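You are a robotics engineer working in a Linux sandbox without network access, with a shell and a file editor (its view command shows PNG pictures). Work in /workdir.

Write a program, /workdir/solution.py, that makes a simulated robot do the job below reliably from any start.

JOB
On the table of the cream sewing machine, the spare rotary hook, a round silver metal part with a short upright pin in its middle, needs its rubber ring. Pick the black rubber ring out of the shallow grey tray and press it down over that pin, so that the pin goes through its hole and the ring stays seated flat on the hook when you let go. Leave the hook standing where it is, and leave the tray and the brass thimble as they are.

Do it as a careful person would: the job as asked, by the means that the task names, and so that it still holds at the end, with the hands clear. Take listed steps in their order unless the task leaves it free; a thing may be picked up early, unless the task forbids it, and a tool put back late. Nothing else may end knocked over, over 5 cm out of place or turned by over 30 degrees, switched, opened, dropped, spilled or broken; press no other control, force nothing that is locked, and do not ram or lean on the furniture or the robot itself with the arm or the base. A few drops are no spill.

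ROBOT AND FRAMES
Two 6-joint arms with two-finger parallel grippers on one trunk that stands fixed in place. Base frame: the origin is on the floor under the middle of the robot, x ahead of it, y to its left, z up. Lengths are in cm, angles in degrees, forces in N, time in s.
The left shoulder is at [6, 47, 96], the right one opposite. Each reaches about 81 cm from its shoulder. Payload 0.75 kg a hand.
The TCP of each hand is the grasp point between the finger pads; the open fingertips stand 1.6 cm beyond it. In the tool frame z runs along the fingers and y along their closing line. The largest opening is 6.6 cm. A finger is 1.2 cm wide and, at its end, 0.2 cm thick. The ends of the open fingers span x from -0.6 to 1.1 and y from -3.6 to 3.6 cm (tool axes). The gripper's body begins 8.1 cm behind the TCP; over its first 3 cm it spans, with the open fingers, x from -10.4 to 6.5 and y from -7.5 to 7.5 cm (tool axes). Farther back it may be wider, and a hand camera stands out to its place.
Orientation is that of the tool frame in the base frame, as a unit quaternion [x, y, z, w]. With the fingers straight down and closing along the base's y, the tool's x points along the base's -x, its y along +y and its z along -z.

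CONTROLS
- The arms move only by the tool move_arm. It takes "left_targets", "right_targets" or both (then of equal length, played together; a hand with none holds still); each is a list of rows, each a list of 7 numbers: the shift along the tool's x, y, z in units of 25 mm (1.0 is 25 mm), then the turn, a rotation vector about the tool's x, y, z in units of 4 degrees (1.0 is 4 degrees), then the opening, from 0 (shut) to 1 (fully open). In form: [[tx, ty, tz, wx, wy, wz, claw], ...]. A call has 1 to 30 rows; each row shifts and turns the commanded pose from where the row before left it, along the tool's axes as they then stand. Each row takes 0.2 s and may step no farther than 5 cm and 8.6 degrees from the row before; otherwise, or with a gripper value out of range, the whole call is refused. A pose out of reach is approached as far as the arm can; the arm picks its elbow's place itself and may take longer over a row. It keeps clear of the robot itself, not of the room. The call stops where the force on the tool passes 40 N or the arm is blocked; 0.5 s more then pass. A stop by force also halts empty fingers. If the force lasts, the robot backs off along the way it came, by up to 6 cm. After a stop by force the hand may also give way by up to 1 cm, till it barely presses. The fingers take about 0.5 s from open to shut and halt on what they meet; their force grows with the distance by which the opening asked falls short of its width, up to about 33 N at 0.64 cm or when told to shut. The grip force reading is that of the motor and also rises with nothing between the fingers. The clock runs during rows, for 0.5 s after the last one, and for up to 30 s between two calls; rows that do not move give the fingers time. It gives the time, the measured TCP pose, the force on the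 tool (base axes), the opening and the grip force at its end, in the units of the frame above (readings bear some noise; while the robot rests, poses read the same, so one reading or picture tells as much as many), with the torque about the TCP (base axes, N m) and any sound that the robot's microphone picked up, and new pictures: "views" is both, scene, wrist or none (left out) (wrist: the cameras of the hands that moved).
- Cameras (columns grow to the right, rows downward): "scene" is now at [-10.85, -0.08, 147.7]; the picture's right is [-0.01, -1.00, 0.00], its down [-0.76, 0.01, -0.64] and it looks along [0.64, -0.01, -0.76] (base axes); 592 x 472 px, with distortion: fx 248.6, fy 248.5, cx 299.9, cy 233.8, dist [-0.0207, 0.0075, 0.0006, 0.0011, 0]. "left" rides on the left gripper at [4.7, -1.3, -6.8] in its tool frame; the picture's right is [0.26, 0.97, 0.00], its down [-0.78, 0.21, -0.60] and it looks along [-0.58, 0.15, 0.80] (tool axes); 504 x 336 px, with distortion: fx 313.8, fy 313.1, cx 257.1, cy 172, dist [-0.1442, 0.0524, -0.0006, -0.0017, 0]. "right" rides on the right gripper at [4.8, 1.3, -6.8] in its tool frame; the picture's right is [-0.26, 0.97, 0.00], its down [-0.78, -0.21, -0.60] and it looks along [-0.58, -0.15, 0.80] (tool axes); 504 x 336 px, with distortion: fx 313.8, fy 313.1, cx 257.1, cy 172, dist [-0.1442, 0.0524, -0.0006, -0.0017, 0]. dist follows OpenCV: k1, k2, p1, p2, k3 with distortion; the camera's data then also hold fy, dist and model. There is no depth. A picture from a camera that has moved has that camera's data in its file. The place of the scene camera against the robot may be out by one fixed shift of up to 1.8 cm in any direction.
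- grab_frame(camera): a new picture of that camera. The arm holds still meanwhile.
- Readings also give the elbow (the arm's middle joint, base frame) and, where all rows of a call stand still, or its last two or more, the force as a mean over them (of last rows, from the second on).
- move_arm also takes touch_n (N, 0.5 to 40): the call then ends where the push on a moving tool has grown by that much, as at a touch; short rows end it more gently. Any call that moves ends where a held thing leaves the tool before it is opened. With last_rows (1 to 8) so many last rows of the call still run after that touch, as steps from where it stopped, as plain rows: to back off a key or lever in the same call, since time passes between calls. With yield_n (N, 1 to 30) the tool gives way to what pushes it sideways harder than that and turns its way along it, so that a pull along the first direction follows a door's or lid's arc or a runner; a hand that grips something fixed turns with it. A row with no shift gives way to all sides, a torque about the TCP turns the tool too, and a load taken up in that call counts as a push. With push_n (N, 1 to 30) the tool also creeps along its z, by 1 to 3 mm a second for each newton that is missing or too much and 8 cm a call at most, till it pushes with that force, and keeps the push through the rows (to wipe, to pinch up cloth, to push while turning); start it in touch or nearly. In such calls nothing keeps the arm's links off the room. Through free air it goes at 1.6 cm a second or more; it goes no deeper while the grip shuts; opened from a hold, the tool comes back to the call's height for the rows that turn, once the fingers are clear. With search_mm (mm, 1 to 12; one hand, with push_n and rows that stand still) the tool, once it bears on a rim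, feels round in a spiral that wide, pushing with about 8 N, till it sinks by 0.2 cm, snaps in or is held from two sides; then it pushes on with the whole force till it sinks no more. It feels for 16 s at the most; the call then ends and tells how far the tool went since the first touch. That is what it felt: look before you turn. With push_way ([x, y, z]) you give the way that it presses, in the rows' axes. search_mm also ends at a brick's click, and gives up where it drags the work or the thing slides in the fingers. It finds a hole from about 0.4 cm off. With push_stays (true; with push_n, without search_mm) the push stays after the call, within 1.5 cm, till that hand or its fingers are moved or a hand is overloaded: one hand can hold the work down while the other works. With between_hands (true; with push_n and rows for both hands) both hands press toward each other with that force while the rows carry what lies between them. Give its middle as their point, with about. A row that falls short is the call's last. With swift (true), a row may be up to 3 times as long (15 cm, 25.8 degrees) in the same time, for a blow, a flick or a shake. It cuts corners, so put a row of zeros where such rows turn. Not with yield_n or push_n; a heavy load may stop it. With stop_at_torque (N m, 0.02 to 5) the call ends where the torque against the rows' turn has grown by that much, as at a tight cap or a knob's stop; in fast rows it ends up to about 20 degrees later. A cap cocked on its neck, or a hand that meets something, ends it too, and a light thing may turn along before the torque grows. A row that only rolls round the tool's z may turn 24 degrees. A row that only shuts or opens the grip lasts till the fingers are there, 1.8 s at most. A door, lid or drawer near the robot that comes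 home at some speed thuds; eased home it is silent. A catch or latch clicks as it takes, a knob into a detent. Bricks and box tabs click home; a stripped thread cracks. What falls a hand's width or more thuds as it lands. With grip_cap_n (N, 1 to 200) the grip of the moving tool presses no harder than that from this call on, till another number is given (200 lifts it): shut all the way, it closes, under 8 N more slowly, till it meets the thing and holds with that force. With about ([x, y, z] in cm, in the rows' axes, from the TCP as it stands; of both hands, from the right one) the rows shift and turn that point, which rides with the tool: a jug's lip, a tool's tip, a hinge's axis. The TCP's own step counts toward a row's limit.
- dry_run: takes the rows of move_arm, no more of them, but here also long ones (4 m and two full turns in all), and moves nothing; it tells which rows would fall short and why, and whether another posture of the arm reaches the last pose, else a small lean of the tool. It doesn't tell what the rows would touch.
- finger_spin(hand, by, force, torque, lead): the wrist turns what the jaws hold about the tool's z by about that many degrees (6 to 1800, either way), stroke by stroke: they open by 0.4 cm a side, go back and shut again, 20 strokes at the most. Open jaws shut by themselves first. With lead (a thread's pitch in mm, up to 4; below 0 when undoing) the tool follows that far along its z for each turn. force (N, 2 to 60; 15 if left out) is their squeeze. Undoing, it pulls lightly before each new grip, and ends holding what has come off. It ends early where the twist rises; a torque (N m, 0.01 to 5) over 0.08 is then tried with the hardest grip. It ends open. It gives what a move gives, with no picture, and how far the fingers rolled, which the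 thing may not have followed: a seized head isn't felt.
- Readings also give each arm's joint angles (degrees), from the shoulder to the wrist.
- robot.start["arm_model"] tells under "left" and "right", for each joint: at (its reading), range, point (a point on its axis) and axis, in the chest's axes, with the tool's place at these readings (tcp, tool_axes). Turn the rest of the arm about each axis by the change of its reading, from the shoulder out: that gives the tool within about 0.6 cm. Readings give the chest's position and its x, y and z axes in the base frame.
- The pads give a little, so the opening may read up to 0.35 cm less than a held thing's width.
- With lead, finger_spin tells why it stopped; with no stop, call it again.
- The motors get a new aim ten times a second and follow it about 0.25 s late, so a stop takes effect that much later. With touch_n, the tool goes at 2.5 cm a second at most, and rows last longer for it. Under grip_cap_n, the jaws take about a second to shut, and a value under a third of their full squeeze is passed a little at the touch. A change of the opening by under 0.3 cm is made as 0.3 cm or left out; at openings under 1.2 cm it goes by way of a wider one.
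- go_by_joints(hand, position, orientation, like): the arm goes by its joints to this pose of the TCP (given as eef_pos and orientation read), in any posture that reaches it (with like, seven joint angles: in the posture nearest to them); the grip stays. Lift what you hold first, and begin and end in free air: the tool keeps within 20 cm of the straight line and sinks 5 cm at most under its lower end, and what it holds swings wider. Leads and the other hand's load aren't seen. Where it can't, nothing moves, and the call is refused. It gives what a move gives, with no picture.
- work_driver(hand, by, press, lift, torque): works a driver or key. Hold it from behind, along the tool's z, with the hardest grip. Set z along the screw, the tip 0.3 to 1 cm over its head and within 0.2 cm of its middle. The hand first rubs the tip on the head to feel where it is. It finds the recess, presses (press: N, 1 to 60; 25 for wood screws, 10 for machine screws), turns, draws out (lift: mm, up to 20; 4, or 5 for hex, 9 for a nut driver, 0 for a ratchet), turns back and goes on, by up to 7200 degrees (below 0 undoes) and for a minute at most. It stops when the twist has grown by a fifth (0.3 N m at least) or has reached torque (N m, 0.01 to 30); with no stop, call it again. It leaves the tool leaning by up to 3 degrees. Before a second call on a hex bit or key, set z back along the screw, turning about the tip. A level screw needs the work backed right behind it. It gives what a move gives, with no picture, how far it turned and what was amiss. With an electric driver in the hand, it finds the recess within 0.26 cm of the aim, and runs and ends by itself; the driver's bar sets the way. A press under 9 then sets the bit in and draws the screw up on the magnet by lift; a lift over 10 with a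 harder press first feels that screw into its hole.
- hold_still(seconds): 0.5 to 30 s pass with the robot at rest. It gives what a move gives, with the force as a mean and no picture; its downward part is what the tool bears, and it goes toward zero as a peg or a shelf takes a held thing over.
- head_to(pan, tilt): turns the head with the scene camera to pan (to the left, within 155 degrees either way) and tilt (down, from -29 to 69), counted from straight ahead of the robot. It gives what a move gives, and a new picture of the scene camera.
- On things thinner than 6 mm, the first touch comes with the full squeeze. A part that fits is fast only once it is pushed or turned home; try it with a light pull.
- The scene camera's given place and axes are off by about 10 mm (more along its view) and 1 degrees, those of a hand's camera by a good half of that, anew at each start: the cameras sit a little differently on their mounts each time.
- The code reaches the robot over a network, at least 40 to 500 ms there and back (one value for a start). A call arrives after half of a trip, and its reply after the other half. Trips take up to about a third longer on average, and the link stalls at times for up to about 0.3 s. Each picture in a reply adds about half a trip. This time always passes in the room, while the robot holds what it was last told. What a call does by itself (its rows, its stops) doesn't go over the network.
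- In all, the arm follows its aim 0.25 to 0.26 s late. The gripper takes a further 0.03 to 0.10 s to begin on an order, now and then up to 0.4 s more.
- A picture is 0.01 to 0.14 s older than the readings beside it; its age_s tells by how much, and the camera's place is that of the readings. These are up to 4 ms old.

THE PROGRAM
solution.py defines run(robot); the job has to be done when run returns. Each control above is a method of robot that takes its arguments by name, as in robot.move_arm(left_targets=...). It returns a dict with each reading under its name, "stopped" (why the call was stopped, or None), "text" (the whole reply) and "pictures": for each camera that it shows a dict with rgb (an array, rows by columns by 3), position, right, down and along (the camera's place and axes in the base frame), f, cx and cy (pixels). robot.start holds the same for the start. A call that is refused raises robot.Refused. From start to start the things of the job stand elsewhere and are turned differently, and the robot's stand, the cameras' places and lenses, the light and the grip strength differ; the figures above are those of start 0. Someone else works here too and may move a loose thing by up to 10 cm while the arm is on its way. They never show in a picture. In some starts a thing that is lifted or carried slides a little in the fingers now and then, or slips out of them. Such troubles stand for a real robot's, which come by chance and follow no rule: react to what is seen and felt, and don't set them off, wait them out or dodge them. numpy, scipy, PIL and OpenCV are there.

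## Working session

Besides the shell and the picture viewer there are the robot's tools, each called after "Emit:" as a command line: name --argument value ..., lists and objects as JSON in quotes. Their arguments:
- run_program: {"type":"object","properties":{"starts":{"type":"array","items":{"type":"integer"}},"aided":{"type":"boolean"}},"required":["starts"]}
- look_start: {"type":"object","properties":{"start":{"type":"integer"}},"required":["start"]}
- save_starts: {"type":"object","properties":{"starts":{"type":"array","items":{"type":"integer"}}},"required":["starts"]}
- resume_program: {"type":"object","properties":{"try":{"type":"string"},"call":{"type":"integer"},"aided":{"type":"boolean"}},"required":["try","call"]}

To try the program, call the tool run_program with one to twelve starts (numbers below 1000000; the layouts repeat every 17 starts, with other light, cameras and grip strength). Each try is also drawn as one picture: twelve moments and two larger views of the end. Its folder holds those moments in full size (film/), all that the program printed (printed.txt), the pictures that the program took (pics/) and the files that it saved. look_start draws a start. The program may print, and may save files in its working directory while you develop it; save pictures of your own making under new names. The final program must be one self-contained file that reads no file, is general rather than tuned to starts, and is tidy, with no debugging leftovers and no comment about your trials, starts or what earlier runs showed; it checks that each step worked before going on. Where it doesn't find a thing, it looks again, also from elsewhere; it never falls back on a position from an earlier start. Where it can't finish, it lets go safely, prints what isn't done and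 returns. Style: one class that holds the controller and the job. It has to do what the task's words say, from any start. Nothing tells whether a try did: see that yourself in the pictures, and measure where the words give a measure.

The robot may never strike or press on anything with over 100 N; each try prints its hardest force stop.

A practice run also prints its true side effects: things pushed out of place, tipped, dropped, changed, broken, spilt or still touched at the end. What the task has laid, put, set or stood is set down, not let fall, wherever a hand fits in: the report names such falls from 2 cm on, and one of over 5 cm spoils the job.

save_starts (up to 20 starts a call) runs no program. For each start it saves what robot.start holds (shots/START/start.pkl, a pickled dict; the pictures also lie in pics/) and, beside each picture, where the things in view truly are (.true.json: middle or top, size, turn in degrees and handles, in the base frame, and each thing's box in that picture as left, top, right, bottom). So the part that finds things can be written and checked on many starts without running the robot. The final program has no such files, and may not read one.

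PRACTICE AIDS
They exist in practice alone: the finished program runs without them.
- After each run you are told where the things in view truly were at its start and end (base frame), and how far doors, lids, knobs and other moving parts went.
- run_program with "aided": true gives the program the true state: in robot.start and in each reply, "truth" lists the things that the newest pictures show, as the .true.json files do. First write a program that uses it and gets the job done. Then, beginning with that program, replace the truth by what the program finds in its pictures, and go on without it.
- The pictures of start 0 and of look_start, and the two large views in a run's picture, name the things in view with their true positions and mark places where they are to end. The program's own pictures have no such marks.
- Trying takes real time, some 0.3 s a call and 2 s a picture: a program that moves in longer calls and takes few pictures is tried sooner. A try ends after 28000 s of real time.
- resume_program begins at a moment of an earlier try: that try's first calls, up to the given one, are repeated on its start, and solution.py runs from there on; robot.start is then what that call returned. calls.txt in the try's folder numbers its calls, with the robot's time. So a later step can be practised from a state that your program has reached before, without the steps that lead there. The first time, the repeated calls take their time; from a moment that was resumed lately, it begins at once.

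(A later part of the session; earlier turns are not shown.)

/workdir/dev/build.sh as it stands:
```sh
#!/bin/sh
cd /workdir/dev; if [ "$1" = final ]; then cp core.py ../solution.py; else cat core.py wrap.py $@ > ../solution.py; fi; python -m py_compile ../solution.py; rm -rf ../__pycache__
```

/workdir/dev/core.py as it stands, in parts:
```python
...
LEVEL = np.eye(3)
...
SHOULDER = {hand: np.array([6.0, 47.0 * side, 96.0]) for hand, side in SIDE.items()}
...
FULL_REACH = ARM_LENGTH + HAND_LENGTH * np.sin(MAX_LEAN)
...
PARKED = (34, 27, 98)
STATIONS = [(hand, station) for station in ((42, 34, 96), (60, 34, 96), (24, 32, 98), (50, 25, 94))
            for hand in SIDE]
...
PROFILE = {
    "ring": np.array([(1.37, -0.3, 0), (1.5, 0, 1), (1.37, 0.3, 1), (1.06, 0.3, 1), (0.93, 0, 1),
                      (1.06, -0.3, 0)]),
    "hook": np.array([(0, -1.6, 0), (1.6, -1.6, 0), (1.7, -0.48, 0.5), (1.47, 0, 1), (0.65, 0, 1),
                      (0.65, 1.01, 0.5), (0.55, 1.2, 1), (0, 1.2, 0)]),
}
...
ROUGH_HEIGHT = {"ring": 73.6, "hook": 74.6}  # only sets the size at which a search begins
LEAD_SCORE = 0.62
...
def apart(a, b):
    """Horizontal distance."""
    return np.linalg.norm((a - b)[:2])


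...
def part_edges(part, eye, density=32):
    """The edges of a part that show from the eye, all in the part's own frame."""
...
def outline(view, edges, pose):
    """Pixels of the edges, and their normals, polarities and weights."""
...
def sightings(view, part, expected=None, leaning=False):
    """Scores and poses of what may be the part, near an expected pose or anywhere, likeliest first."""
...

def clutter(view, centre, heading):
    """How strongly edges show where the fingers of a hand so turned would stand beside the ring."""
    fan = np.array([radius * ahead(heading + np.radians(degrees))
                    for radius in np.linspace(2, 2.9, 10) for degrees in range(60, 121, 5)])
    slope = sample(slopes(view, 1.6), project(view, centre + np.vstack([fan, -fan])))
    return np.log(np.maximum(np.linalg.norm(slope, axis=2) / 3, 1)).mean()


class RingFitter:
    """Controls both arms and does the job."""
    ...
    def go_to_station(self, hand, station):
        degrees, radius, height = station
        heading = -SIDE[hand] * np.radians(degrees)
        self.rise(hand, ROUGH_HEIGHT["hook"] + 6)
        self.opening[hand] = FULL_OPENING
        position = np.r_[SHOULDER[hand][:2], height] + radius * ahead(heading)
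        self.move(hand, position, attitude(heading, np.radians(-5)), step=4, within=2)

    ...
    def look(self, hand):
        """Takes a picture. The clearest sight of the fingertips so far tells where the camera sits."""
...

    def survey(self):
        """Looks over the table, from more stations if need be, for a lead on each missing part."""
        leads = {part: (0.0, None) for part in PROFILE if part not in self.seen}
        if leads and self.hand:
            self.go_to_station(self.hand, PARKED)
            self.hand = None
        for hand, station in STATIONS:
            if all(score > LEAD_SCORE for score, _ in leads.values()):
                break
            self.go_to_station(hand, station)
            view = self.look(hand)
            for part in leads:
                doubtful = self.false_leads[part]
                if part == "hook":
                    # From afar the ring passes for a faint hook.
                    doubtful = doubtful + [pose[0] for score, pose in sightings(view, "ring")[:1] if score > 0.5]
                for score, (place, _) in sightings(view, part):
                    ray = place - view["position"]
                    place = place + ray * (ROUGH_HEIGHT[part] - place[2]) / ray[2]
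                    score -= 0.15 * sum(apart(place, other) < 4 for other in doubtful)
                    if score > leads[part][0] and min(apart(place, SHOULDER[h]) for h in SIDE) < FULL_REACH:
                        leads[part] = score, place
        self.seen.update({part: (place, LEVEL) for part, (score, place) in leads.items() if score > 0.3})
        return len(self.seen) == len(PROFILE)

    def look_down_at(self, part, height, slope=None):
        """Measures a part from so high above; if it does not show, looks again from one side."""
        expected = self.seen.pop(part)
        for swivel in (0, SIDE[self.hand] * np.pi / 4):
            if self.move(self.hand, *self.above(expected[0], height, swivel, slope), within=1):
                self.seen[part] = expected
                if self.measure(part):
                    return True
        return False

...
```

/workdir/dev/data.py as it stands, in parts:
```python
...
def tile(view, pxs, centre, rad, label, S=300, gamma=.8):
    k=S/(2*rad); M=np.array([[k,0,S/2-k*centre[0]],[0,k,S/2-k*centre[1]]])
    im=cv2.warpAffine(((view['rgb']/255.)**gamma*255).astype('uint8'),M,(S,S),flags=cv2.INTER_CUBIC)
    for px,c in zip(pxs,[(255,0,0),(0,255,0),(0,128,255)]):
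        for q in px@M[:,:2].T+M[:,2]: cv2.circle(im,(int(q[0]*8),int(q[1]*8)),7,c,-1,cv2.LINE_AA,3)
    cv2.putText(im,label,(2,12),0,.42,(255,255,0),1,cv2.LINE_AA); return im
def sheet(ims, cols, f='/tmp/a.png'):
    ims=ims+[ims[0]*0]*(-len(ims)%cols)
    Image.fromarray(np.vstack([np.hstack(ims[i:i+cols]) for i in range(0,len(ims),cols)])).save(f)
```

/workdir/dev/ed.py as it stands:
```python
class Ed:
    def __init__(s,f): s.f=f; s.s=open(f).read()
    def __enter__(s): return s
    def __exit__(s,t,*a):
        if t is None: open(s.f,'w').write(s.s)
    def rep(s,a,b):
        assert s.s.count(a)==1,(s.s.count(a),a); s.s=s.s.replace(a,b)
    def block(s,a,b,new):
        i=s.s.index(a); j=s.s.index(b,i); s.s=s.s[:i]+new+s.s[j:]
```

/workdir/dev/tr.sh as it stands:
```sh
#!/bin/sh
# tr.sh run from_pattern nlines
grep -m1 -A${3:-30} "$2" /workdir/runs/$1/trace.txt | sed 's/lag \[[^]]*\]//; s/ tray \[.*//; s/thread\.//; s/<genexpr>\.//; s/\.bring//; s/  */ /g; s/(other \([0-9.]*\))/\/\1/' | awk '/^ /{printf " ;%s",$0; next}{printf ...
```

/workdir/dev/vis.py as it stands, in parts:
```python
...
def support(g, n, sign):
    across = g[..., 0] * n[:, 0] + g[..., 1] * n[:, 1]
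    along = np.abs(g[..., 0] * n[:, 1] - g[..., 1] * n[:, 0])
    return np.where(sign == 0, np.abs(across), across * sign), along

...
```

View /tmp/a.png

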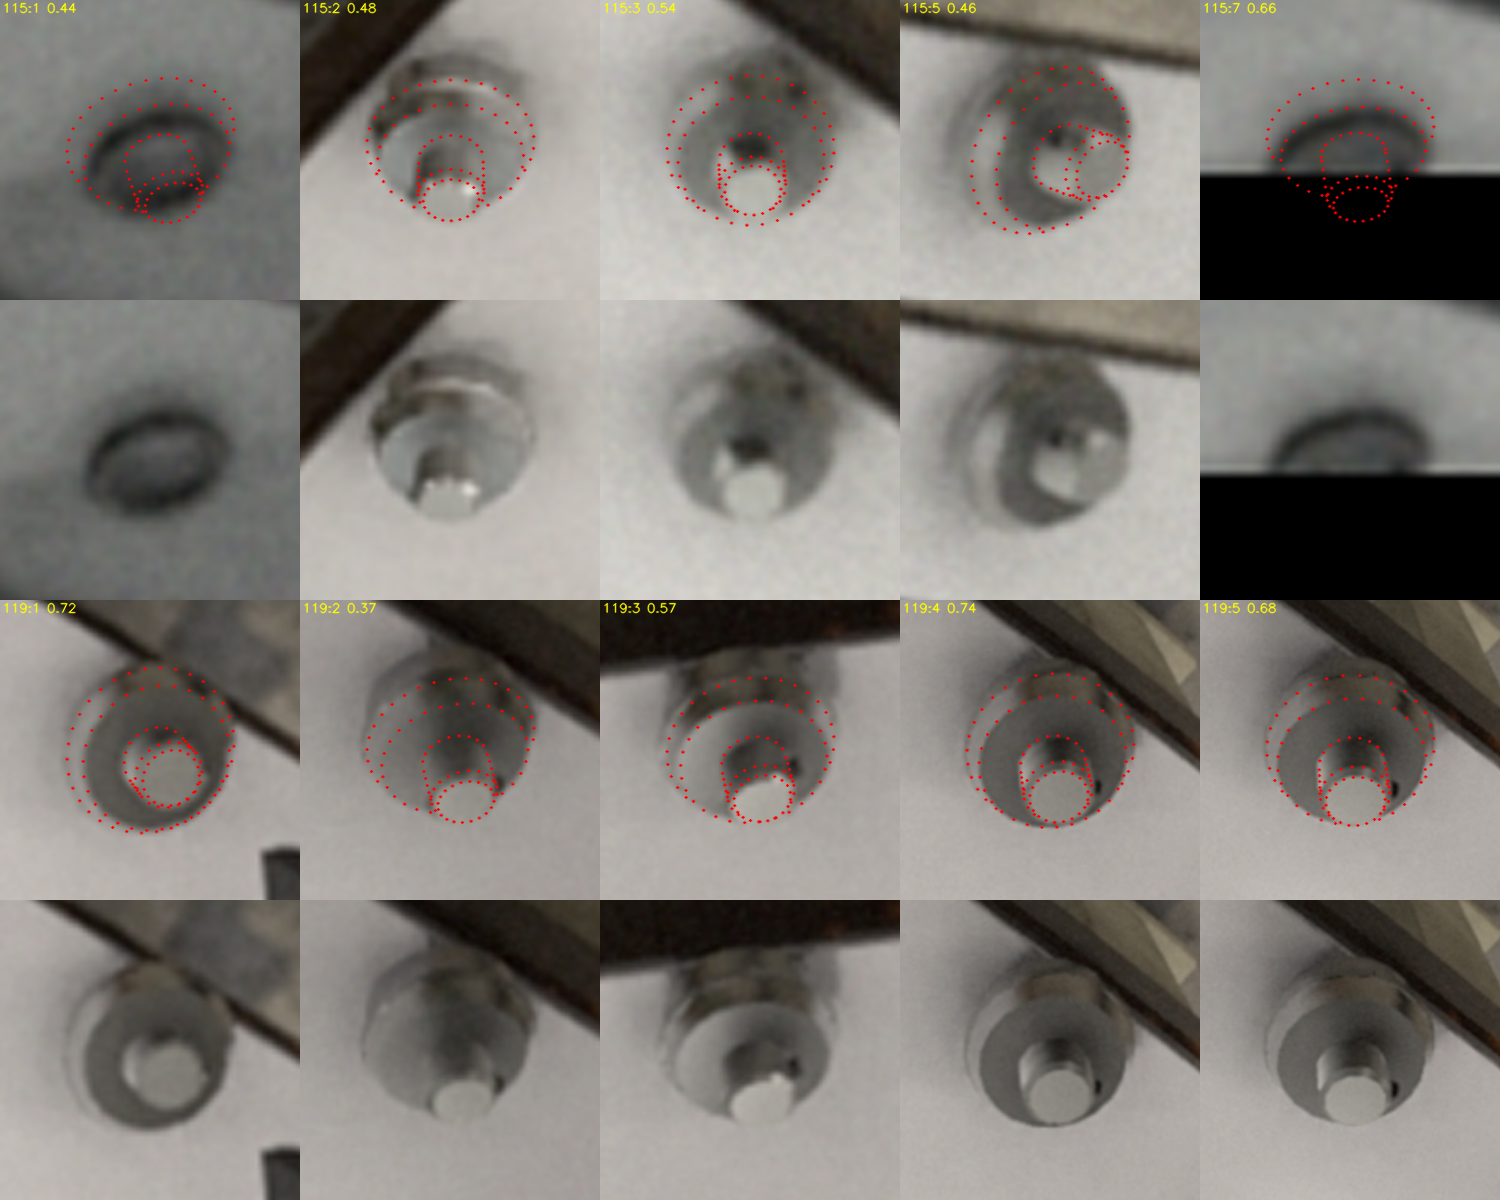

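```bash
cd /workdir/dev && cat > e9.py <<'EOF'
from ed import Ed
with Ed('core.py') as e:
    e.rep('''def clutter(view, centre, heading):''', '''def glimpses(view, part):
    """Scores and places of what may be the part, seen from too far to tell its height."""
    eye = view["position"]
    return [(score, eye + (place - eye) * (ROUGH_HEIGHT[part] - eye[2]) / (place - eye)[2])
            for score, (place, _) in sightings(view, part)]


def clutter(view, centre, heading):''')
    e.block('    def survey(self):', '    def look_down_at', '''    def weigh(self, view, leads):
        """Adds what a view shows to the leads. Earlier leads at the same place lend support."""
        found = {part: glimpses(view, part) for part in {"ring", *leads}}
        for part, earlier in leads.items():
            doubtful = self.false_leads[part]
            if part == "hook":
                # From afar the ring passes for a faint hook.
                doubtful = doubtful + [place for score, place in found["ring"][:1] if score > 0.5]
            earlier += [(score + max([0] + [s - 0.38 for s, other in earlier if apart(place, other) < 4])
                         - 0.2 * sum(apart(place, other) < 4 for other in doubtful), place)
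                        for score, place in found[part]
                        if min(apart(place, shoulder) for shoulder in SHOULDER.values()) < FULL_REACH]
            earlier.sort(key=lambda lead: -lead[0])

    def survey(self):
        """Looks over the table, from more stations if need be, for a lead on each missing part."""
        leads = {part: [] for part in PROFILE if part not in self.seen}
        if leads and self.hand:
            self.go_to_station(self.hand, PARKED)
            self.hand = None
        for hand, station in STATIONS:
            if all(found and found[0][0] > LEAD_SCORE for found in leads.values()):
                break
            self.go_to_station(hand, station)
            self.weigh(self.look(hand), leads)
        for part, found in leads.items():
            if found and found[0][0] > 0.3:
                self.seen[part] = found[0][1], LEVEL
        return len(self.seen) == len(PROFILE)

''')
EOF
python e9.py; cat > t12.py <<'EOF'
import pickle, glob, core; from core import *
np.set_printoptions(precision=1,suppress=True)
class J: false_leads={'ring':[],'hook':[]}
for d in sorted(glob.glob('/workdir/runs/01[578]_*')+glob.glob('/workdir/runs/02*')):
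    L=pickle.load(open(d+'/log.pkl','rb'))[0]
    leads={'ring':[],'hook':[]}; n=0; tot=0; done=False
    for l in L:
        if l['tag']!='attempt': break
        tot+=1
        if done: continue
        core.sightings=lambda v,p: [f for q,e,f in l['fits'] if q==p][0]
        RingFitter.weigh(J,l['view'],leads); n+=1; T=l['T']
        done=all(f and f[0][0]>LEAD_SCORE for f in leads.values())
    print(d[14:],n,tot,done,*['%s %.2f err %.1f next %.2f'%(p,leads[p][0][0],apart(leads[p][0][1],np.array(T[k]['centre'])),max([0]+[s for s,q in leads[p] if apart(q,np.array(T[k]['centre']))>6])) for p,k in (('ring','tyre'),('hook','hook'))])
EOF
python t12.py; ./tr.sh 020_start116 "grip.set_jaws" 40 | cut -c1-300
```

```text
015_start11 1 1 True ring 0.73 err 1.9 next 0.17 hook 0.68 err 2.1 next 0.36
015_start12 4 8 True ring 1.61 err 1.4 next 0.42 hook 0.79 err 1.0 next 0.44
015_start2 1 1 True ring 0.72 err 1.7 next 0.00 hook 0.65 err 1.5 next 0.48
015_start3 1 1 True ring 0.69 err 2.5 next 0.36 hook 0.76 err 2.3 next 0.21
015_start4 1 1 True ring 0.74 err 0.7 next 0.36 hook 0.71 err 0.6 next 0.40
015_start6 3 3 True ring 0.98 err 3.5 next 0.33 hook 0.80 err 2.6 next 0.44
015_start7 1 1 True ring 0.72 err 3.0 next 0.41 hook 0.84 err 2.4 next 0.29
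015_start8 1 1 True ring 0.72 err 2.9 next 0.32 hook 0.66 err 1.6 next 0.46
017_start101 2 2 True ring 0.95 err 3.9 next 0.47 hook 0.78 err 2.7 next 0.45
017_start102 2 2 True ring 0.92 err 2.0 next 0.42 hook 0.72 err 1.4 next 0.45
017_start103 1 1 True ring 0.67 err 1.5 next 0.41 hook 0.86 err 0.4 next 0.32
017_start104 1 1 True ring 0.74 err 1.7 next 0.22 hook 0.67 err 1.6 next 0.40
017_start105 1 1 True ring 0.73 err 2.5 next 0.24 hook 0.80 err 2.2 next 0.22
017_start11 1 1 True ring 0.73 err 1.9 next 0.17 hook 0.68 err 2.1 next 0.36
017_start12 4 8 True ring 1.58 err 1.5 next 0.36 hook 0.79 err 1.1 next 0.44
017_start14 2 3 True ring 0.99 err 0.8 next 0.42 hook 0.63 err 1.2 next 0.42
017_start15 3 3 True ring 1.01 err 3.0 next 0.38 hook 0.75 err 1.3 next 0.43
017_start16 2 2 True ring 1.00 err 3.9 next 0.51 hook 0.77 err 2.9 next 0.42
017_start17 2 2 True ring 0.99 err 2.0 next 0.43 hook 0.73 err 1.4 next 0.48
017_start22 4 8 True ring 1.68 err 0.3 next 0.44 hook 0.79 err 0.2 next 0.49
018_start106 1 1 True ring 0.73 err 1.0 next 0.32 hook 0.75 err 0.8 next 0.25
018_start107 3 3 True ring 1.11 err 1.0 next 0.30 hook 0.64 err 0.8 next 0.40
018_start108 1 1 True ring 0.73 err 2.5 next 0.31 hook 0.63 err 1.5 next 0.21
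018_start109 1 1 True ring 0.72 err 3.1 next 0.41 hook 0.84 err 2.5 next 0.27
018_start110 1 1 True ring 0.70 err 2.8 next 0.33 hook 0.70 err 1.7 next 0.44
018_start111 1 1 True ring 0.71 err 2.4 next 0.31 hook 0.72 err 1.6 next 0.35
018_start112 3 3 True ring 1.02 err 2.3 next 0.31 hook 0.70 err 1.9 next 0.44
018_start113 3 3 True ring 1.35 err 1.0 next 0.34 hook 0.87 err 1.2 next 0.46
018_start14 2 8 True ring 1.02 err 0.8 next 0.42 hook 0.66 err 1.2 next 0.48
018_start22 4 4 True ring 1.72 err 0.4 next 0.44 hook 0.83 err 0.3 next 0.49
020_start114 4 8 True ring 1.54 err 2.5 next 0.45 hook 0.73 err 1.7 next 0.44
020_start115 4 8 True ring 1.29 err 4.0 next 0.52 hook 0.64 err 2.0 next 0.42
020_start116 2 8 True ring 0.67 err 3.4 next 0.47 hook 0.69 err 1.5 next 0.49
020_start117 3 3 True ring 1.06 err 2.7 next 0.39 hook 0.77 err 1.4 next 0.43
020_start118 2 2 True ring 0.96 err 2.9 next 0.48 hook 0.76 err 2.4 next 0.42
020_start119 2 2 True ring 0.97 err 2.0 next 0.46 hook 0.72 err 1.5 next 0.45

94.5 r grip.set_jaws [49.33 -4.07 73.39] F 9 4 w 2.97 
96.5 r approach.rise [49.46 -3.79 76.73] err [0.13 0.29 0.18] F 18 -9 w 2.97 
100.0 r approach.carry [40.9 -0.45 76.66] err [ 0.17 0.13 -0.06] F 16 -9 w 2.97 | ring [40.9, -0.1, 77.1] 0 hook [39.9, -0.7] ; ring 0.90 /0.31 [ 0.1 -0. ] in hand [ 0.05 -0.01 -0.13] corner 0.06 ; hook 0.72 /0.30; ring-hook [0.88 0.63 2.49] true [1. 0.6 2.5]
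103.1 r carry [39.99 -1.09 76.46] err [-0.01 0.02 0.14] F 24 -6 w 2.97 | ring [40.0, -0.7, 76.8] 0 hook [39.9, -0.7] ; ring 0.89 /0.20 [-0.1 0.3] in hand [ 0.05 -0.01 -0.12] corner 0.07 ; hook 0.83 /0.29; ring-hook [0.05 0.04 2.15] true [0.1 0. 2.2]
105.5 r carry [39.9 -1.33 76.02] err [-0.01 -0.16 -0.04] F 8 4 w 2.97 | ring [39.9, -0.9, 76.4] 0 hook [39.9, -0.7] ; ring 0.81 /0.33 [0.2 0.9] in hand [ 0.05 -0.01 -0.12] corner 0.07 ; hook 0.79 /0.19; ring-hook [-0.05 -0.21 1.75] true [ 0. -0.2 1.8]
107.9 r carry [39.75 -1.4 76.32] err [-0.18 -0.24 -0.1 ] F 11 -9 w 2.97 | ring [39.7, -1.0, 76.7] 1 hook [39.9, -0.7] ; ring 0.75 /0.13 [0.8 1.2] in hand [ 0.06 -0.01 -0.14] corner 0.06 ; hook 0.73 /0.18; ring-hook [-0.18 -0.25 1.9 ] true [-0.2 -0.3 2.1]
110.3 r carry [40.06 -1.18 76.31] err [0.16 0. 0.14] F 8 4 w 2.97 | ring [40.0, -0.8, 76.7] 1 hook [39.9, -0.7] ; ring 0.80 /0.36 [ 0.1 -0.1] in hand [ 0.06 -0.01 -0.15] corner 0.05 ; hook 0.86 /0.17; ring-hook [ 0.06 -0.1 2.08] true [ 0.1 -0.1 2.1]
113.8 r carry [40.31 -0.95 75. ] err [0.33 0.16 0.47] F 13 2 w 1.29 stopped in row 8 (right hand): the held thing left the tool; the commanded pose is now the measured one 
ATTEMPT the ring could not be brought over the pin right 14.13647501817464
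115.4 r put_back.let_go.set_jaws [40.27 -0.92 75.01] F 1 -0 w 3.67 
117.5 r put_back.let_go.rise [40.37 -0.68 77.79] err [0.1 0.24 0.28] F 10 -9 w 3.67 
119.5 r survey.go_to_station.rise [40.27 -0.79 80.6 ] err [-0.1 -0.12 -0. ] F 10 -9 w 3.67 
123.9 r survey.go_to_station [ 28.11 -32.1 97.54] err [-0.28 -0.2 -0.46] F 12 -3 w 6.58 
126.0 l survey.go_to_station [30.91 24.39 95.89] err [-0.35 0.14 -0.11] F 14 -2 w 6.61 | ring [40.1, -0.5, 74.9] 0 hook [40.2, -0.5] ; ring 0.52 /0.29 [1.6 5.4]
129.2 r survey.go_to_station [ 31.33 -24.23 96.51] err [0.07 0.02 0.51] F 13 -1 w 6.58 | ring [40.1, -0.5, 74.9] 0 hook [40.2, -0.5] ; ring 0.32 /0.23 [ 5.2 -7.7]
132.4 l survey.go_to_station [23.18 17.09 96.16] err [ 0.18 -0.47 0.16] F 14 -4 w 6.61 | ring [40.1, -0.5, 74.9] 0 hook [40.2, -0.5] ; ring 0.51 /0.24 [-8. 6.6]
135.6 r survey.go_to_station [ 22.89 -17.76 95.95] err [-0.11 -0.21 -0.05] F 14 -4 w 6.58 | ring [40.1, -0.5, 74.9] 0 hook [40.2, -0.5] ; ring 0.46 /0.38 [-4.3 0.9]
140.3 l survey.go_to_station [35.15 33.71 98.12] err [-0.09 -0.27 0.12] F 11 -4 w 6.61 | ring [40.1, -0.5, 74.9] 0 hook [40.2, -0.5] ; ring 0.24 /0.21 [ 2.1 -8. ]
144.4 r survey.go_to_station [ 35.24 -33.72 98. ] err [0. 0.27 0. ] F 14 -4 w 6.58 | ring [40.1, -0.5, 74.9] 0 hook [40.2, -0.5] ; ring 0.43 /0.34 [-1.8 -0.5]
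148.4 l survey.go_to_station [21.92 28.14 94.17] err [-0.15 0.29 0.17] F 10 -0 w 6.61 | ring [40.1, -0.5, 74.9] 0 hook [40.2, -0.5]
```

```bash
cd /workdir/dev && cp core.py core_v021.py && ./build.sh inject.py
```

```text
(no output)
```

Emit:
run_program --starts '[9,3,12,8]' --aided true

```text
start 9: the program ran to its end; ended at 796 s after 487 calls; force stops 0; side effects: none; picture: runs/021_start9/film.png
truly, at the start (base frame, cm): new winder tyre middle [49.2, 0.0, 73.7], turned -90.0 degrees; new rotary hook middle [39.6, 11.3, 74.4], turned -172.0 degrees; new thimble middle [42.2, -16.0, 74.0], turned -90.0 degrees; label tray middle [49.2, 0.0, 73.5], turned 0.0 degrees; coverstitch machine foot lifter middle [69.9, -1.3, 92.2], turned to 70.0 degrees (shut 0.0, open 70.0); coverstitch machine needle bar middle [72.0, -10.0, 88.6], slid to 0.0 (shut 0.0, open 2.4); coverstitch machine presser foot middle [72.0, -8.5, 86.3], slid to 1.2 (shut 0.0, open 1.2)
truly, at the end (base frame, cm): new winder tyre middle [49.2, 2.7, 73.7], turned -74.0 degrees; new rotary hook middle [39.4, 11.4, 74.4], turned -172.0 degrees; new thimble middle [42.2, -16.0, 74.0], turned -90.0 degrees
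truly, parts that move: coverstitch machine foot lifter turns from 0 (shut) to 70 (open) degrees: 70 at the start, 70 to 70 on the way, 70 at the end; coverstitch machine needle bar slides from 0 (shut) to 24 (open) mm: 0 at the start, 0 to 0 on the way, 0 at the end; coverstitch machine presser foot slides from 0 (shut) to 12 (open) mm: 12 at the start, 12 to 12 on the way, 12 at the end; coverstitch machine looper cover turns from 0 (shut) to 85 (open) degrees: 0 at the start, 0 to 0 on the way, 0 at the end; coverstitch machine first tension knob turns from 0 (shut) to 180 (open) degrees: 90 at the start, 90 to 90 on the way, 90 at the end; coverstitch machine feed dog slides from -6 (shut) to 6 (open) mm: 0 at the start, 0 to 0 on the way, 0 at the end; coverstitch machine second tension knob turns from 0 (shut) to 180 (open) degrees: 90 at the start, 90 to 90 on the way, 90 at the end
by rim [45.8, 0.9, 73.7] 0 -> Done: the ring is seated on the hook.
    12 [39.5, 11.3, 74.9] [39.6, 11.3] [49.1, -0.1] STOP:approach.rise:the held thing left the tool;  [the ring could not be brought over the pin] [None]
on rim in [39.6, 11.2, 74.9] 0 -> Done: the ring is seated on the hook.
    51 [39.3, 11.4, 74.9] [39.4, 11.4] [49.1, -0.1] [None]
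on rim out [43.2, 2.1, 73.9] 29 -> Not done: the ring could not be made out from close by.
    84 [41.1, 1.8, 73.3] [39.4, 11.4] [49.5, -0.7] [the ring could not be gripped] [the ring sits askew in the fingers] [the ring sits askew in the fingers] [the ring sits askew in the fingers] LOST:inspect:ring LOST:inspect:ring [the ring could not be made out from close by]
corner [46.7, 5.0, 73.7] 180 -> Not done: the ring could not be gripped.
    147 [49.2, 2.7, 73.7] [39.4, 11.4] [51.6, -2.7] [the ring could not be gripped] [the ring could not be gripped] [the ring could not be gripped] [the ring could not be gripped] [the ring could not be gripped]

start 3: the program ran to its end; ended at 741 s after 311 calls; force stops 0; side effects: none; picture: runs/021_start3/film.png
truly, at the start (base frame, cm): new winder tyre middle [44.0, 3.3, 73.7], turned -90.0 degrees; new rotary hook middle [31.2, 14.8, 74.4], turned -137.0 degrees; coverstitch machine foot lifter middle [59.9, -6.3, 92.2], turned to 70.0 degrees (shut 0.0, open 70.0); new thimble middle [37.0, -12.7, 74.0], turned -90.0 degrees; label tray middle [44.0, 3.3, 73.5], turned 0.0 degrees; coverstitch machine presser foot middle [62.0, -13.5, 86.3], slid to 1.2 (shut 0.0, open 1.2)
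truly, at the end (base frame, cm): new winder tyre middle [32.0, 13.3, 74.2], turned -125.0 degrees; new rotary hook middle [30.9, 14.9, 74.4], turned -139.0 degrees; label tray middle [43.9, 3.2, 73.5], turned 0.0 degrees; new thimble middle [37.0, -12.7, 74.0], turned -90.0 degrees; coverstitch machine foot lifter middle [59.9, -6.3, 92.2], turned to 70.0 degrees (shut 0.0, open 70.0); coverstitch machine needle bar middle [62.0, -15.0, 88.6], slid to 0.0 (shut 0.0, open 2.4); coverstitch machine presser foot middle [62.0, -13.5, 86.3], slid to 1.2 (shut 0.0, open 1.2); coverstitch machine feed dog middle [62.0, -14.9, 81.6], slid to 0.0 (shut -0.6, open 0.6); coverstitch machine first tension knob middle [71.0, -19.1, 100.5], turned to 90.0 degrees (shut 0.0, open 180.0)
truly, parts that move: coverstitch machine foot lifter turns from 0 (shut) to 70 (open) degrees: 70 at the start, 70 to 70 on the way, 70 at the end; coverstitch machine presser foot slides from 0 (shut) to 12 (open) mm: 12 at the start, 12 to 12 on the way, 12 at the end; coverstitch machine looper cover turns from 0 (shut) to 85 (open) degrees: 0 at the start, 0 to 0 on the way, 0 at the end; coverstitch machine needle bar slides from 0 (shut) to 24 (open) mm: 0 at the start, 0 to 0 on the way, 0 at the end; coverstitch machine feed dog slides from -6 (shut) to 6 (open) mm: 0 at the start, 0 to 0 on the way, 0 at the end; coverstitch machine first tension knob turns from 0 (shut) to 180 (open) degrees: 90 at the start, 90 to 90 on the way, 90 at the end; coverstitch machine second tension knob turns from 0 (shut) to 180 (open) degrees: 90 at the start, 90 to 90 on the way, 90 at the end; coverstitch machine power switch turns from 0 (shut) to 90 (open) degrees: 0 at the start, 0 to 0 on the way, 0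 at the end
by hook [34.1, 17.4, 73.3] 0 -> Done: the ring is seated on the hook.
    13 [30.9, 14.9, 74.9] [31.0, 14.8] [43.9, 3.2] [None]
on hook [32.0, 13.3, 74.2] 49 -> Not done: the ring could not be gripped.
    43 [32.0, 13.3, 74.2] [30.9, 14.9] [43.9, 3.2] LOST:inspect:hook LOST:inspect:hook [the hook could not be made out from close by] LOST:inspect:hook LOST:inspect:hook [the hook could not be made out from close by] LOST:inspect:hook LOST:inspect:hook [the hook could not be made out from close by] LOST:inspect:hook LOST:inspect:hook LOST:inspect:hook LOST:inspect:ring LOST:inspect:ring [the ring could not be made out from close by] LOST:inspect:ring LOST:straddle:ring [the ring could not be gripped]
could not place ['LOST:inspect:ring', 'LOST:straddle:ring', 'LOST:straddle:ring']

start 12: the program ran to its end; ended at 1190 s after 633 calls; force stops 0; side effects: winder tyre was dropped, not set down; picture: runs/021_start12/film.png
truly, at the start (base frame, cm): new winder tyre middle [53.0, -5.0, 73.7], turned -90.0 degrees; new rotary hook middle [31.5, -2.9, 74.4], turned -100.0 degrees; new thimble middle [46.0, -21.0, 74.0], turned -90.0 degrees; coverstitch machine needle bar middle [67.0, -15.0, 88.6], slid to 0.0 (shut 0.0, open 2.4); coverstitch machine presser foot middle [67.0, -13.5, 86.3], slid to 1.2 (shut 0.0, open 1.2); coverstitch machine foot lifter middle [64.9, -6.3, 92.2], turned to 70.0 degrees (shut 0.0, open 70.0); coverstitch machine feed dog middle [67.0, -14.9, 81.6], slid to 0.0 (shut -0.6, open 0.6); coverstitch machine first tension knob middle [76.0, -19.1, 100.5], turned to 90.0 degrees (shut 0.0, open 180.0); label tray middle [53.0, -5.0, 73.5], turned 0.0 degrees; coverstitch machine looper cover middle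 [79.0, -22.2, 77.2], turned to 0.0 degrees (shut 0.0, open 85.0)
truly, at the end (base frame, cm): new winder tyre middle [18.2, -1.6, 4.9], turned 147.0 degrees; new rotary hook middle [33.2, -3.1, 74.4], turned -106.0 degrees; label tray middle [53.9, -4.2, 73.5], turned 0.0 degrees; new thimble middle [46.0, -21.0, 74.0], turned -90.0 degrees; coverstitch machine foot lifter middle [64.9, -6.3, 92.2], turned to 70.0 degrees (shut 0.0, open 70.0); coverstitch machine presser foot middle [67.0, -13.5, 86.3], slid to 1.2 (shut 0.0, open 1.2)
truly, parts that move: coverstitch machine needle bar slides from 0 (shut) to 24 (open) mm: 0 at the start, 0 to 0 on the way, 0 at the end; coverstitch machine presser foot slides from 0 (shut) to 12 (open) mm: 12 at the start, 12 to 12 on the way, 12 at the end; coverstitch machine foot lifter turns from 0 (shut) to 70 (open) degrees: 70 at the start, 70 to 70 on the way, 70 at the end; coverstitch machine feed dog slides from -6 (shut) to 6 (open) mm: 0 at the start, 0 to 0 on the way, 0 at the end; coverstitch machine first tension knob turns from 0 (shut) to 180 (open) degrees: 90 at the start, 90 to 90 on the way, 90 at the end; coverstitch machine looper cover turns from 0 (shut) to 85 (open) degrees: 0 at the start, 0 to 0 on the way, 0 at the end; coverstitch machine stitch dial turns from 0 (shut) to 140 (open) degrees: 70 at the start, 70 to 70 on the way, 70 at the end
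on rim out [47.3, -7.2, 73.9] 30 -> Done: the ring is seated on the hook.
    14 [31.6, -2.8, 74.9] [31.5, -2.9] [54.0, -4.6] [the ring could not be gripped] [None]
corner [51.0, -9.6, 73.7] 0 -> Not done: the ring could not be brought over the pin.
    62 [50.7, -9.1, 73.7] [31.5, -2.9] [53.9, -4.2] [the ring could not be gripped] [the ring could not be gripped] [the ring could not be gripped] [the ring could not be gripped] STOP:approach.bring:the held thing left the tool;  [the ring could not be brought over the pin]
by hook [18.2, -1.6, 4.9] 180 -> Not done: the ring could not be gripped.
    138 [18.2, -1.6, 4.9] [33.0, -3.3] [53.9, -4.2] [the ring could not be gripped] [the ring could not be gripped] STOP:grip.set_jaws:the held thing left the tool;  [the ring could not be gripped] [the ring could not be gripped] [the ring could not be gripped]
could not place []

start 8: the program ran to its end; ended at 643 s after 398 calls; force stops 0; side effects: none; picture: runs/021_start8/film.png
truly, at the start (base frame, cm): new winder tyre middle [49.0, 4.8, 73.7], turned -90.0 degrees; new rotary hook middle [37.9, 15.5, 74.4], turned 124.0 degrees; new thimble middle [42.0, -11.2, 74.0], turned -90.0 degrees; coverstitch machine foot lifter middle [64.9, -6.3, 92.2], turned to 70.0 degrees (shut 0.0, open 70.0); label tray middle [49.0, 4.8, 73.5], turned 0.0 degrees; coverstitch machine needle bar middle [67.0, -15.0, 88.6], slid to 0.0 (shut 0.0, open 2.4); coverstitch machine presser foot middle [67.0, -13.5, 86.3], slid to 1.2 (shut 0.0, open 1.2); coverstitch machine feed dog middle [67.0, -14.9, 81.6], slid to 0.0 (shut -0.6, open 0.6); coverstitch machine first tension knob middle [76.0, -19.1, 100.5], turned to 90.0 degrees (shut 0.0, open 180.0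)
truly, at the end (base frame, cm): new winder tyre middle [37.4, 15.8, 74.9], turned -12.0 degrees; new rotary hook middle [37.4, 15.7, 74.4], turned 122.0 degrees; new thimble middle [42.0, -11.2, 74.0], turned -90.0 degrees; label tray middle [48.7, 5.3, 73.5], turned 0.0 degrees; coverstitch machine presser foot middle [67.0, -13.5, 86.3], slid to 1.2 (shut 0.0, open 1.2); coverstitch machine foot lifter middle [64.9, -6.3, 92.2], turned to 70.0 degrees (shut 0.0, open 70.0)
truly, parts that move: coverstitch machine foot lifter turns from 0 (shut) to 70 (open) degrees: 70 at the start, 70 to 70 on the way, 70 at the end; coverstitch machine needle bar slides from 0 (shut) to 24 (open) mm: 0 at the start, 0 to 0 on the way, 0 at the end; coverstitch machine presser foot slides from 0 (shut) to 12 (open) mm: 12 at the start, 12 to 12 on the way, 12 at the end; coverstitch machine feed dog slides from -6 (shut) to 6 (open) mm: 0 at the start, 0 to 0 on the way, 0 at the end; coverstitch machine first tension knob turns from 0 (shut) to 180 (open) degrees: 90 at the start, 90 to 90 on the way, 90 at the end
far rim [49.0, 4.4, 73.7] 0 -> Done: the ring is seated on the hook.
    12 [37.7, 15.3, 74.9] [37.7, 15.4] [49.0, 4.8] [None]
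behind hook [40.2, 12.9, 73.3] 0 -> Done: the ring is seated on the hook.
    44 [37.5, 15.2, 74.9] [37.7, 15.2] [49.0, 4.8] [the ring is not seen to lie flat on the hook] [the ring sits askew in the fingers] STOP:put_back.bring:the held thing left the tool;  [None]
by rim [45.9, 5.8, 73.7] 180 -> Done: the ring is seated on the hook.
    99 [37.4, 15.1, 75.1] [37.4, 15.2] [48.7, 5.3] [None]
on rim in [37.4, 15.1, 75.1] 169 -> Done: the ring is seated on the hook.
    127 [37.4, 15.8, 74.9] [37.4, 15.7] [48.7, 5.3] STOP:approach.rise:the held thing left the tool;  [the ring could not be brought over the pin] [None]
```

```bash
cd /workdir/dev && grep -n "CASE\|RECOVER\|ATTEMPT" ../runs/021_start8/trace.txt; n=$(grep -n "CASE on rim in" ../runs/021_start8/trace.txt | cut -d: -f1); sed -n "$((n-32)),$((n+42))p" ../runs/021_start8/trace.txt | sed 's/lag \[[^]]*\]//; s/ tray \[.*//; s/  */ /g' | cut -c1-220
```

```text
1:CASE far rim
28:RECOVER far rim
95:ATTEMPT None left 12.686488651071754
98:CASE behind hook
124:RECOVER behind hook
175:ATTEMPT the ring is not seen to lie flat on the hook left 0.0
198:ATTEMPT the ring sits askew in the fingers left 0.0
252:ATTEMPT None left 0.0
255:CASE by rim
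280:RECOVER by rim
331:ATTEMPT None left 3.610314027962612
334:CASE on rim in
362:RECOVER on rim in
393:ATTEMPT the ring could not be brought over the pin left 0.0
449:ATTEMPT None left 0.0
423.4 l straddle [46.34 6.13 73.69] err [ 0.11 -0.23 0.16] F 23 4 w 4.3 | ring [45.9, 5.8, 73.7] 180 hook [37.5, 15.2]
 ring 0.85 (other 0.32) [46.21 6.4 73.76] [ 0.6 -0.2] in hand [ 0.15 0.26 -0.09] corner 0.19
425.7 l straddle [46.15 6.39 73.38] err [-0.1 -0.01 -0.14] F 30 6 w 4.3 | ring [45.9, 5.8, 73.7] 180 hook [37.5, 15.2]
 ring 0.84 (other 0.28) [46.13 6.43 73.8 ] [1.4 0.2] in hand [-0.01 0.05 -0.42] corner -0.16
428.4 l grip.set_jaws [46.05 6.57 73.34] F 5 5 w 2.97 
430.8 l approach.rise [46.15 6.52 76.93] err [ 0.09 -0.05 -0.03] F 9 -8 w 2.97 
434.4 l approach.carry.bring [38.12 15.55 76.76] err [-0.45 0.28 -0.05] F 18 -6 w 2.9 
435.7 l approach.carry.bring [38.49 15.47 76.87] err [-0.08 0.2 0.06] F 16 3 w 2.9 | ring [38.2, 14.8, 77.3] 176 hook [37.5, 15.2]
 ring 0.93 (other 0.37) [38.49 15.46 77.26] [1.1 0.1] in hand [-0.03 -0.01 -0.38] corner -0.12
 hook 0.77 (other 0.34) [37.8 16.02 74.68] [3.6 0.1]
 ring-hook [ 0.69 -0.56 2.57] true [ 0.7 -0.4 2.7]
438.7 l thread.carry.bring [37.85 16.04 76.34] err [ 0.08 -0.02 -0.11] F 18 -6 w 2.9 | ring [37.6, 15.4, 76.8] 176 hook [37.5, 15.2]
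 ring 0.93 (other 0.27) [37.86 16.03 76.71] [0.8 0.3] in hand [-0.04 -0. -0.37] corner -0.10
 hook 0.80 (other 0.32) [37.62 15.98 74.78] [ 4.5 -3.1]
 ring-hook [0.24 0.05 1.94] true [0.1 0.2 2.2]
441.1 l thread.carry.bring [37.62 16. 76.17] err [ 0.04 -0.02 0.01] F 9 -0 w 2.9 | ring [37.3, 15.3, 76.6] 176 hook [37.5, 15.2]
 ring 0.91 (other 0.16) [37.6 16. 76.61] [ 2.3 -0.2] in hand [-0.01 -0.01 -0.44] corner -0.17
 hook 0.82 (other 0.26) [37.66 15.89 74.69] [ 2.5 -1.7]
 ring-hook [-0.06 0.1 1.91] true [-0.2 0.1 2. ]
445.0 l thread.carry.bring [37.63 15.74 74.71] err [-0.03 -0.18 0.15] F 15 6 w 2.9 | ring [37.4, 15.1, 75.1] 169 hook [37.4, 15.2]
 ring 0.74 (other 0.37) [37.62 15.72 75.11] [-4.3 7.1]
 ring-hook [-0.04 -0.18 0.42] true [ 0. -0.1 0.5] in hand [-0.04 -0.02 -0.4 ] corner -0.14
447.2 l press [37.59 15.74 74.48] F 19 14 w 2.9 
448.2 l press [37.58 15.73 74.46] F 10 1 w 2.9 
449.7 l let_go.set_jaws [37.62 15.65 74.47] F 2 0 w 3.67 
451.7 l let_go.rise [37.66 15.59 76.88] err [ 0.04 -0.06 -0.09] F 9 -8 w 3.67 
453.1 l seated.look_down_at [37.02 16.28 77.94] err [-0.12 -0.13 -0.05] F 18 -8 w 3.67 | ring [37.4, 15.1, 75.1] 169 hook [37.4, 15.2]
 ring 0.81 (other 0.00) [37.36 16.14 74.91] [ 3.2 -2.4]
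 ring-hook [-0.3 0.25 0.22] true [ 0. -0.1 0.5]
ATTEMPT None left 3.610314027962612
455.6 l go_to_station.rise [37.06 16.39 80.54] err [ 0.04 0.11 -0.06] F 10 -10 w 3.67 
459.0 l go_to_station [28.03 31.88 97.65] err [-0.36 -0.02 -0.35] F 10 -10 w 6.58 
CASE on rim in
461.9 l <genexpr>.place.inspect.look_down_at [28.81 24.48 86.52] err [-0.29 0.17 -0.17] F 6 5 w 6.58 | ring [37.4, 15.1, 75.1] 169 hook [37.4, 15.2]
 hook 0.80 (other 0.11) [35.57 15.58 74.66] [-1.9 5.4]
465.5 l <genexpr>.place.inspect.look_down_at [34.56 16.65 81.56] err [-0.17 0.17 -0.1 ] F 16 3 w 6.58 | ring [37.4, 15.1, 75.1] 169 hook [37.4, 15.2]
 hook 0.73 (other 0.33) [37.37 15.95 74.75] [-2.6 -0.8]
467.9 l <genexpr>.place.inspect.look_down_at [36.99 16.44 78.74] err [0.23 0.02 0.03] F 15 3 w 6.58 | ring [37.4, 15.1, 75.1] 169 hook [37.4, 15.2]
 hook 0.86 (other 0.18) [37.43 16.23 75.02] [ 1.5 -0.6]
469.8 l <genexpr>.place.inspect.rise [36.99 16.56 79.85] err [ 0. 0.12 -0.07] F 8 -8 w 6.58 
472.8 l <genexpr>.place.inspect.look_down_at [28.98 24.39 86.97] err [ 0.18 -0.17 0.05] F 15 -3 w 6.58 | ring [37.4, 15.1, 75.1] 169 hook [37.4, 15.2]
 ring 0.59 (other 0.10) [35.71 15.15 74.15] [ 0.4 -0.5]
 ring 0.59 (other 0.10) [35.71 15.15 74.15] [ 0.4 -0.5]
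477.7 l <genexpr>.place.inspect.look_down_at [34.83 16.21 81.29] err [-0.04 0.16 0.15] F 15 1 w 6.58 | ring [37.4, 15.1, 75.1] 169 hook [37.4, 15.2]
 ring 0.81 (other 0.20) [37.26 15.91 74.89] [ 1.6 -1.4]
480.2 l <genexpr>.place.inspect.look_down_at [36.86 16.27 78.94] err [ 0.04 -0.08 0.02] F 16 3 w 6.58 | ring [37.4, 15.1, 75.1] 169 hook [37.4, 15.2]
 ring 0.88 (other 0.12) [37.4 16.1 74.98] [ 1.2 -0.6]| ring [37.4, 15.1, 75.1] 169 hook [37.4, 15.2]
485.0 l <genexpr>.place.straddle [37.36 16.54 76.55] err [-0.09 0.1 -0.17] F 4 4 w 4.2 | ring [37.4, 15.1, 75.1] 169 hook [37.4, 15.2]
 ring 0.74 (other 0.30) [37.51 16.28 74.9 ] [ 4. -4.8] in hand [-0.26 0.17 1.65] corner 1.96
487.6 l <genexpr>.place.straddle [37.73 16.28 75.54] err [ 0.21 -0.14 0.11] F 12 5 w 4.2 | ring [37.4, 15.1, 75.1] 169 hook [37.4, 15.2]
 ring 0.70 (other 0.01) [37.62 16.35 75.12] [ 8. -7.5] in hand [ 0.06 -0.12 0.42] corner 0.72
490.1 l <genexpr>.place.straddle [37.76 16.23 74.88] err [ 0.14 -0.12 0.03] F 4 4 w 4.2 | ring [37.4, 15.1, 75.1] 169 hook [37.4, 15.2]
 ring 0.68 (other 0.30) [37.68 16.3 75.06] [ 7.4 -7. ] in hand [ 0.06 -0.08 -0.18] corner 0.12
492.8 l <genexpr>.place.grip.set_jaws [37.67 16.14 74.88] F 12 7 w 2.73 
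494.4 l <genexpr>.place.rise [37.99 16.09 76.84] err [ 0.31 -0.05 -0.58] F 5 1 w 0.0 stopped in row 3 (left hand): the held thing left the tool; the commanded pose is now the measured one 
495.8 l <genexpr>.place.rise [37.87 16. 77.35] err [-0.11 -0.09 -0.07] F 8 -8 w 0.0 
499.4 l <genexpr>.place.bring [44.64 4.48 76.94] err [-0.09 0.31 -0.3 ] F 32 1 w 0.0 
502.3 l <genexpr>.place.bring [44.9 3.89 74.08] err [ 0.18 -0.28 -0.12] F 28 4 w 0.0 
503.9 l <genexpr>.place.let_go.set_jaws [44.86 3.86 74.08] F 20 4 w 3.71 
505.8 l <genexpr>.place.let_go.rise [45. 3.63 77.02] err [ 0.14 -0.23 0.44] F 11 -7 w 3.71 | ring [37.4, 15.1, 75.1] 169 hook [37.4, 15.2]
RECOVER on rim in
507.9 l survey.go_to_station.rise [44.95 3.68 80.45] err [-0.05 0.05 -0.15] F 9 -8 w 3.71 
512.3 l survey.go_to_station [28.29 31.98 97.65] err [-0.1 0.08 -0.35] F 14 1 w 6.61 
514.2 l survey.go_to_station [31.37 24.41 96.01] err [0.11 0.16 0.01] F 15 -4 w 6.61 | ring [37.4, 15.1, 75.1] 169 hook [37.4, 15.2]
 ring 0.59 (other 0.26) [35.58 16.1 76.06] [3.2 0.6]
517.2 r survey.go_to_station [ 30.96 -24.31 95.95] err [-0.31 -0.06 -0.05] F 14 -3 w 6.61 | ring [37.4, 15.1, 75.1] 169 hook [37.4, 15.2]
 ring 0.31 (other 0.27) [70.73 6.81 72.95] [ 6.5 -10.7]
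520.5 l survey.go_to_station [22.9 17.32 95.91] err [-0.1 -0.24 -0.09] F 16 -6 w 6.61 | ring [37.4, 15.1, 75.1] 169 hook [37.4, 15.2]
 ring 0.62 (other 0.28) [36.85 14.85 74.96] [-1. 2.]
523.6 r choose_hand.go_to_station [ 28.27 -31.91 98.24] err [-0.12 -0.01 0.24] F 13 1 w 6.61 
526.5 l inspect.look_down_at [28.89 24.57 87.03] err [-0. -0.04 0.01] F 4 4 w 6.61 | ring [37.4, 15.1, 75.1] 169 hook [37.4, 15.2]
 hook 0.83 (other 0.00) [35.99 15.17 74.59] [-5.8 8.5]
530.0 l inspect.look_down_at [35.14 16.01 81.72] err [ 0. -0.06 0.13] F 15 1 w 6.61 | ring [37.4, 15.1, 75.1] 169 hook [37.4, 15.2]
 hook 0.92 (other 0.00) [38.77 15.59 72.41] [-6.9 9.5]
532.6 l inspect.look_down_at [38.26 15.98 76.34] err [ 0. -0.1 -0.07] F 17 5 w 6.61 | ring [37.4, 15.1, 75.1] 169 hook [37.4, 15.2]
```

```bash
cd /workdir/dev && cat > t13.py <<'EOF'
import pickle,sys; from core import *; from data import tile, sheet
ims=[]
L=pickle.load(open('/workdir/runs/'+sys.argv[1]+'/log.pkl','rb'))[0]
for i,l in enumerate(L):
    if float(sys.argv[2])<=l['t']<=float(sys.argv[3]):
        v=l['view']; f=[x for x in l['fits'] if x[2]]
        if not f: continue
        part,exp,f=f[0]
        p=f[0][1]; px=outline(v,part_edges(part,(v['position']-p[0])@p[1],20),p)[0]
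        c=(px.max(0)+px.min(0))/2; s=np.ptp(px,axis=0).max()*.9
        ims.append(tile(v,[],c,s,f"{i} {l['t']} {l['T']['tyre']['centre'][2]} {l['T']['tyre']['tilt']}",S=380,gamma=.6))
        print(l['t'],{k:x for k,x in l['T']['tyre'].items() if k not in('name','box','boxes')},l['T']['hook']['tilt'])
sheet(ims,4)
EOF
python t13.py 021_start8 438 491 | cut -c1-250 | sed -n '1p;3,4p'; sed -n "393,449p" ../runs/021_start8/trace.txt | grep "| ring" | sed 's/lag \[[^]]*\]//; s/ tray \[.*//; s/  */ /g' | cut -c1-220 | tail -12
```

```text
438.7 {'centre': [37.6, 15.4, 76.8], 'size': [3.5, 3.5, 0.8], 'yaw': -49.0, 'tilt': 176, 'foot_top_z': [76.2, 77.3]} 0
445.0 {'centre': [37.4, 15.1, 75.1], 'size': [3.5, 3.5, 0.8], 'yaw': -51.0, 'tilt': 169, 'foot_top_z': [74.3, 75.9]} 0
453.1 {'centre': [37.4, 15.1, 75.1], 'size': [3.5, 3.5, 0.8], 'yaw': -51.0, 'tilt': 169, 'foot_top_z': [74.3, 75.9]} 0
595.4 l inspect.look_down_at [35.05 16.47 81.48] err [-0.24 0.15 -0.02] F 17 1 w 6.61 | ring [37.4, 15.1, 75.1] 169 hook [37.4, 15.2]
597.8 l inspect.look_down_at [37.29 16. 79.06] err [ 0.25 -0.29 0.07] F 17 2 w 6.61 | ring [37.4, 15.1, 75.1] 169 hook [37.4, 15.2]
 ring 0.88 (other 0.09) [37.73 16.11 75.02] [ 0.8 -0.5]| ring [37.4, 15.1, 75.1] 169 hook [37.4, 15.2]
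602.6 l straddle [37.92 16.32 76.85] err [ 0.15 -0.13 0.1 ] F 7 5 w 4.2 | ring [37.4, 15.1, 75.1] 169 hook [37.4, 15.2]
605.2 l straddle [37.78 16.48 75.62] err [-0.01 -0.02 0. ] F 7 5 w 4.2 | ring [37.4, 15.1, 75.1] 169 hook [37.4, 15.2]
608.2 l straddle [37.97 16.24 74.77] err [ 0.16 -0.01 0.05] F 15 5 w 4.2 | ring [37.4, 15.1, 75.1] 169 hook [37.4, 15.2]
610.6 l straddle [37.95 16.32 74.54] err [0.03 0.18 0.06] F 16 4 w 4.2 | ring [37.4, 15.1, 75.1] 169 hook [37.4, 15.2]
619.4 l approach.carry.bring [38.28 15.43 77.69] err [-0.13 -0.06 0.06] F 11 4 w 2.8 | ring [37.9, 14.6, 78.1] 171 hook [37.4, 15.7]
622.9 l thread.carry.bring [37.63 16.57 76.4 ] err [-0.14 0.01 -0.06] F 19 -7 w 2.8 | ring [37.3, 15.8, 76.9] 171 hook [37.4, 15.7]
625.3 l thread.carry.bring [37.55 16.56 75.98] err [-0.02 0.06 -0.05] F 4 4 w 2.8 | ring [37.2, 15.8, 76.4] 171 hook [37.4, 15.7]
629.1 l thread.carry.bring [37.72 16.58 74.71] err [ 0.1 0.07 -0.05] F 17 4 w 2.8 | ring [37.4, 15.8, 75.2] 171 hook [37.3, 15.7]
636.9 l seated.look_down_at [37.29 16.68 78.45] err [ 0.04 -0.16 0.12] F 18 -6 w 3.71 | ring [37.4, 15.8, 74.9] 180 hook [37.4, 15.7]
```

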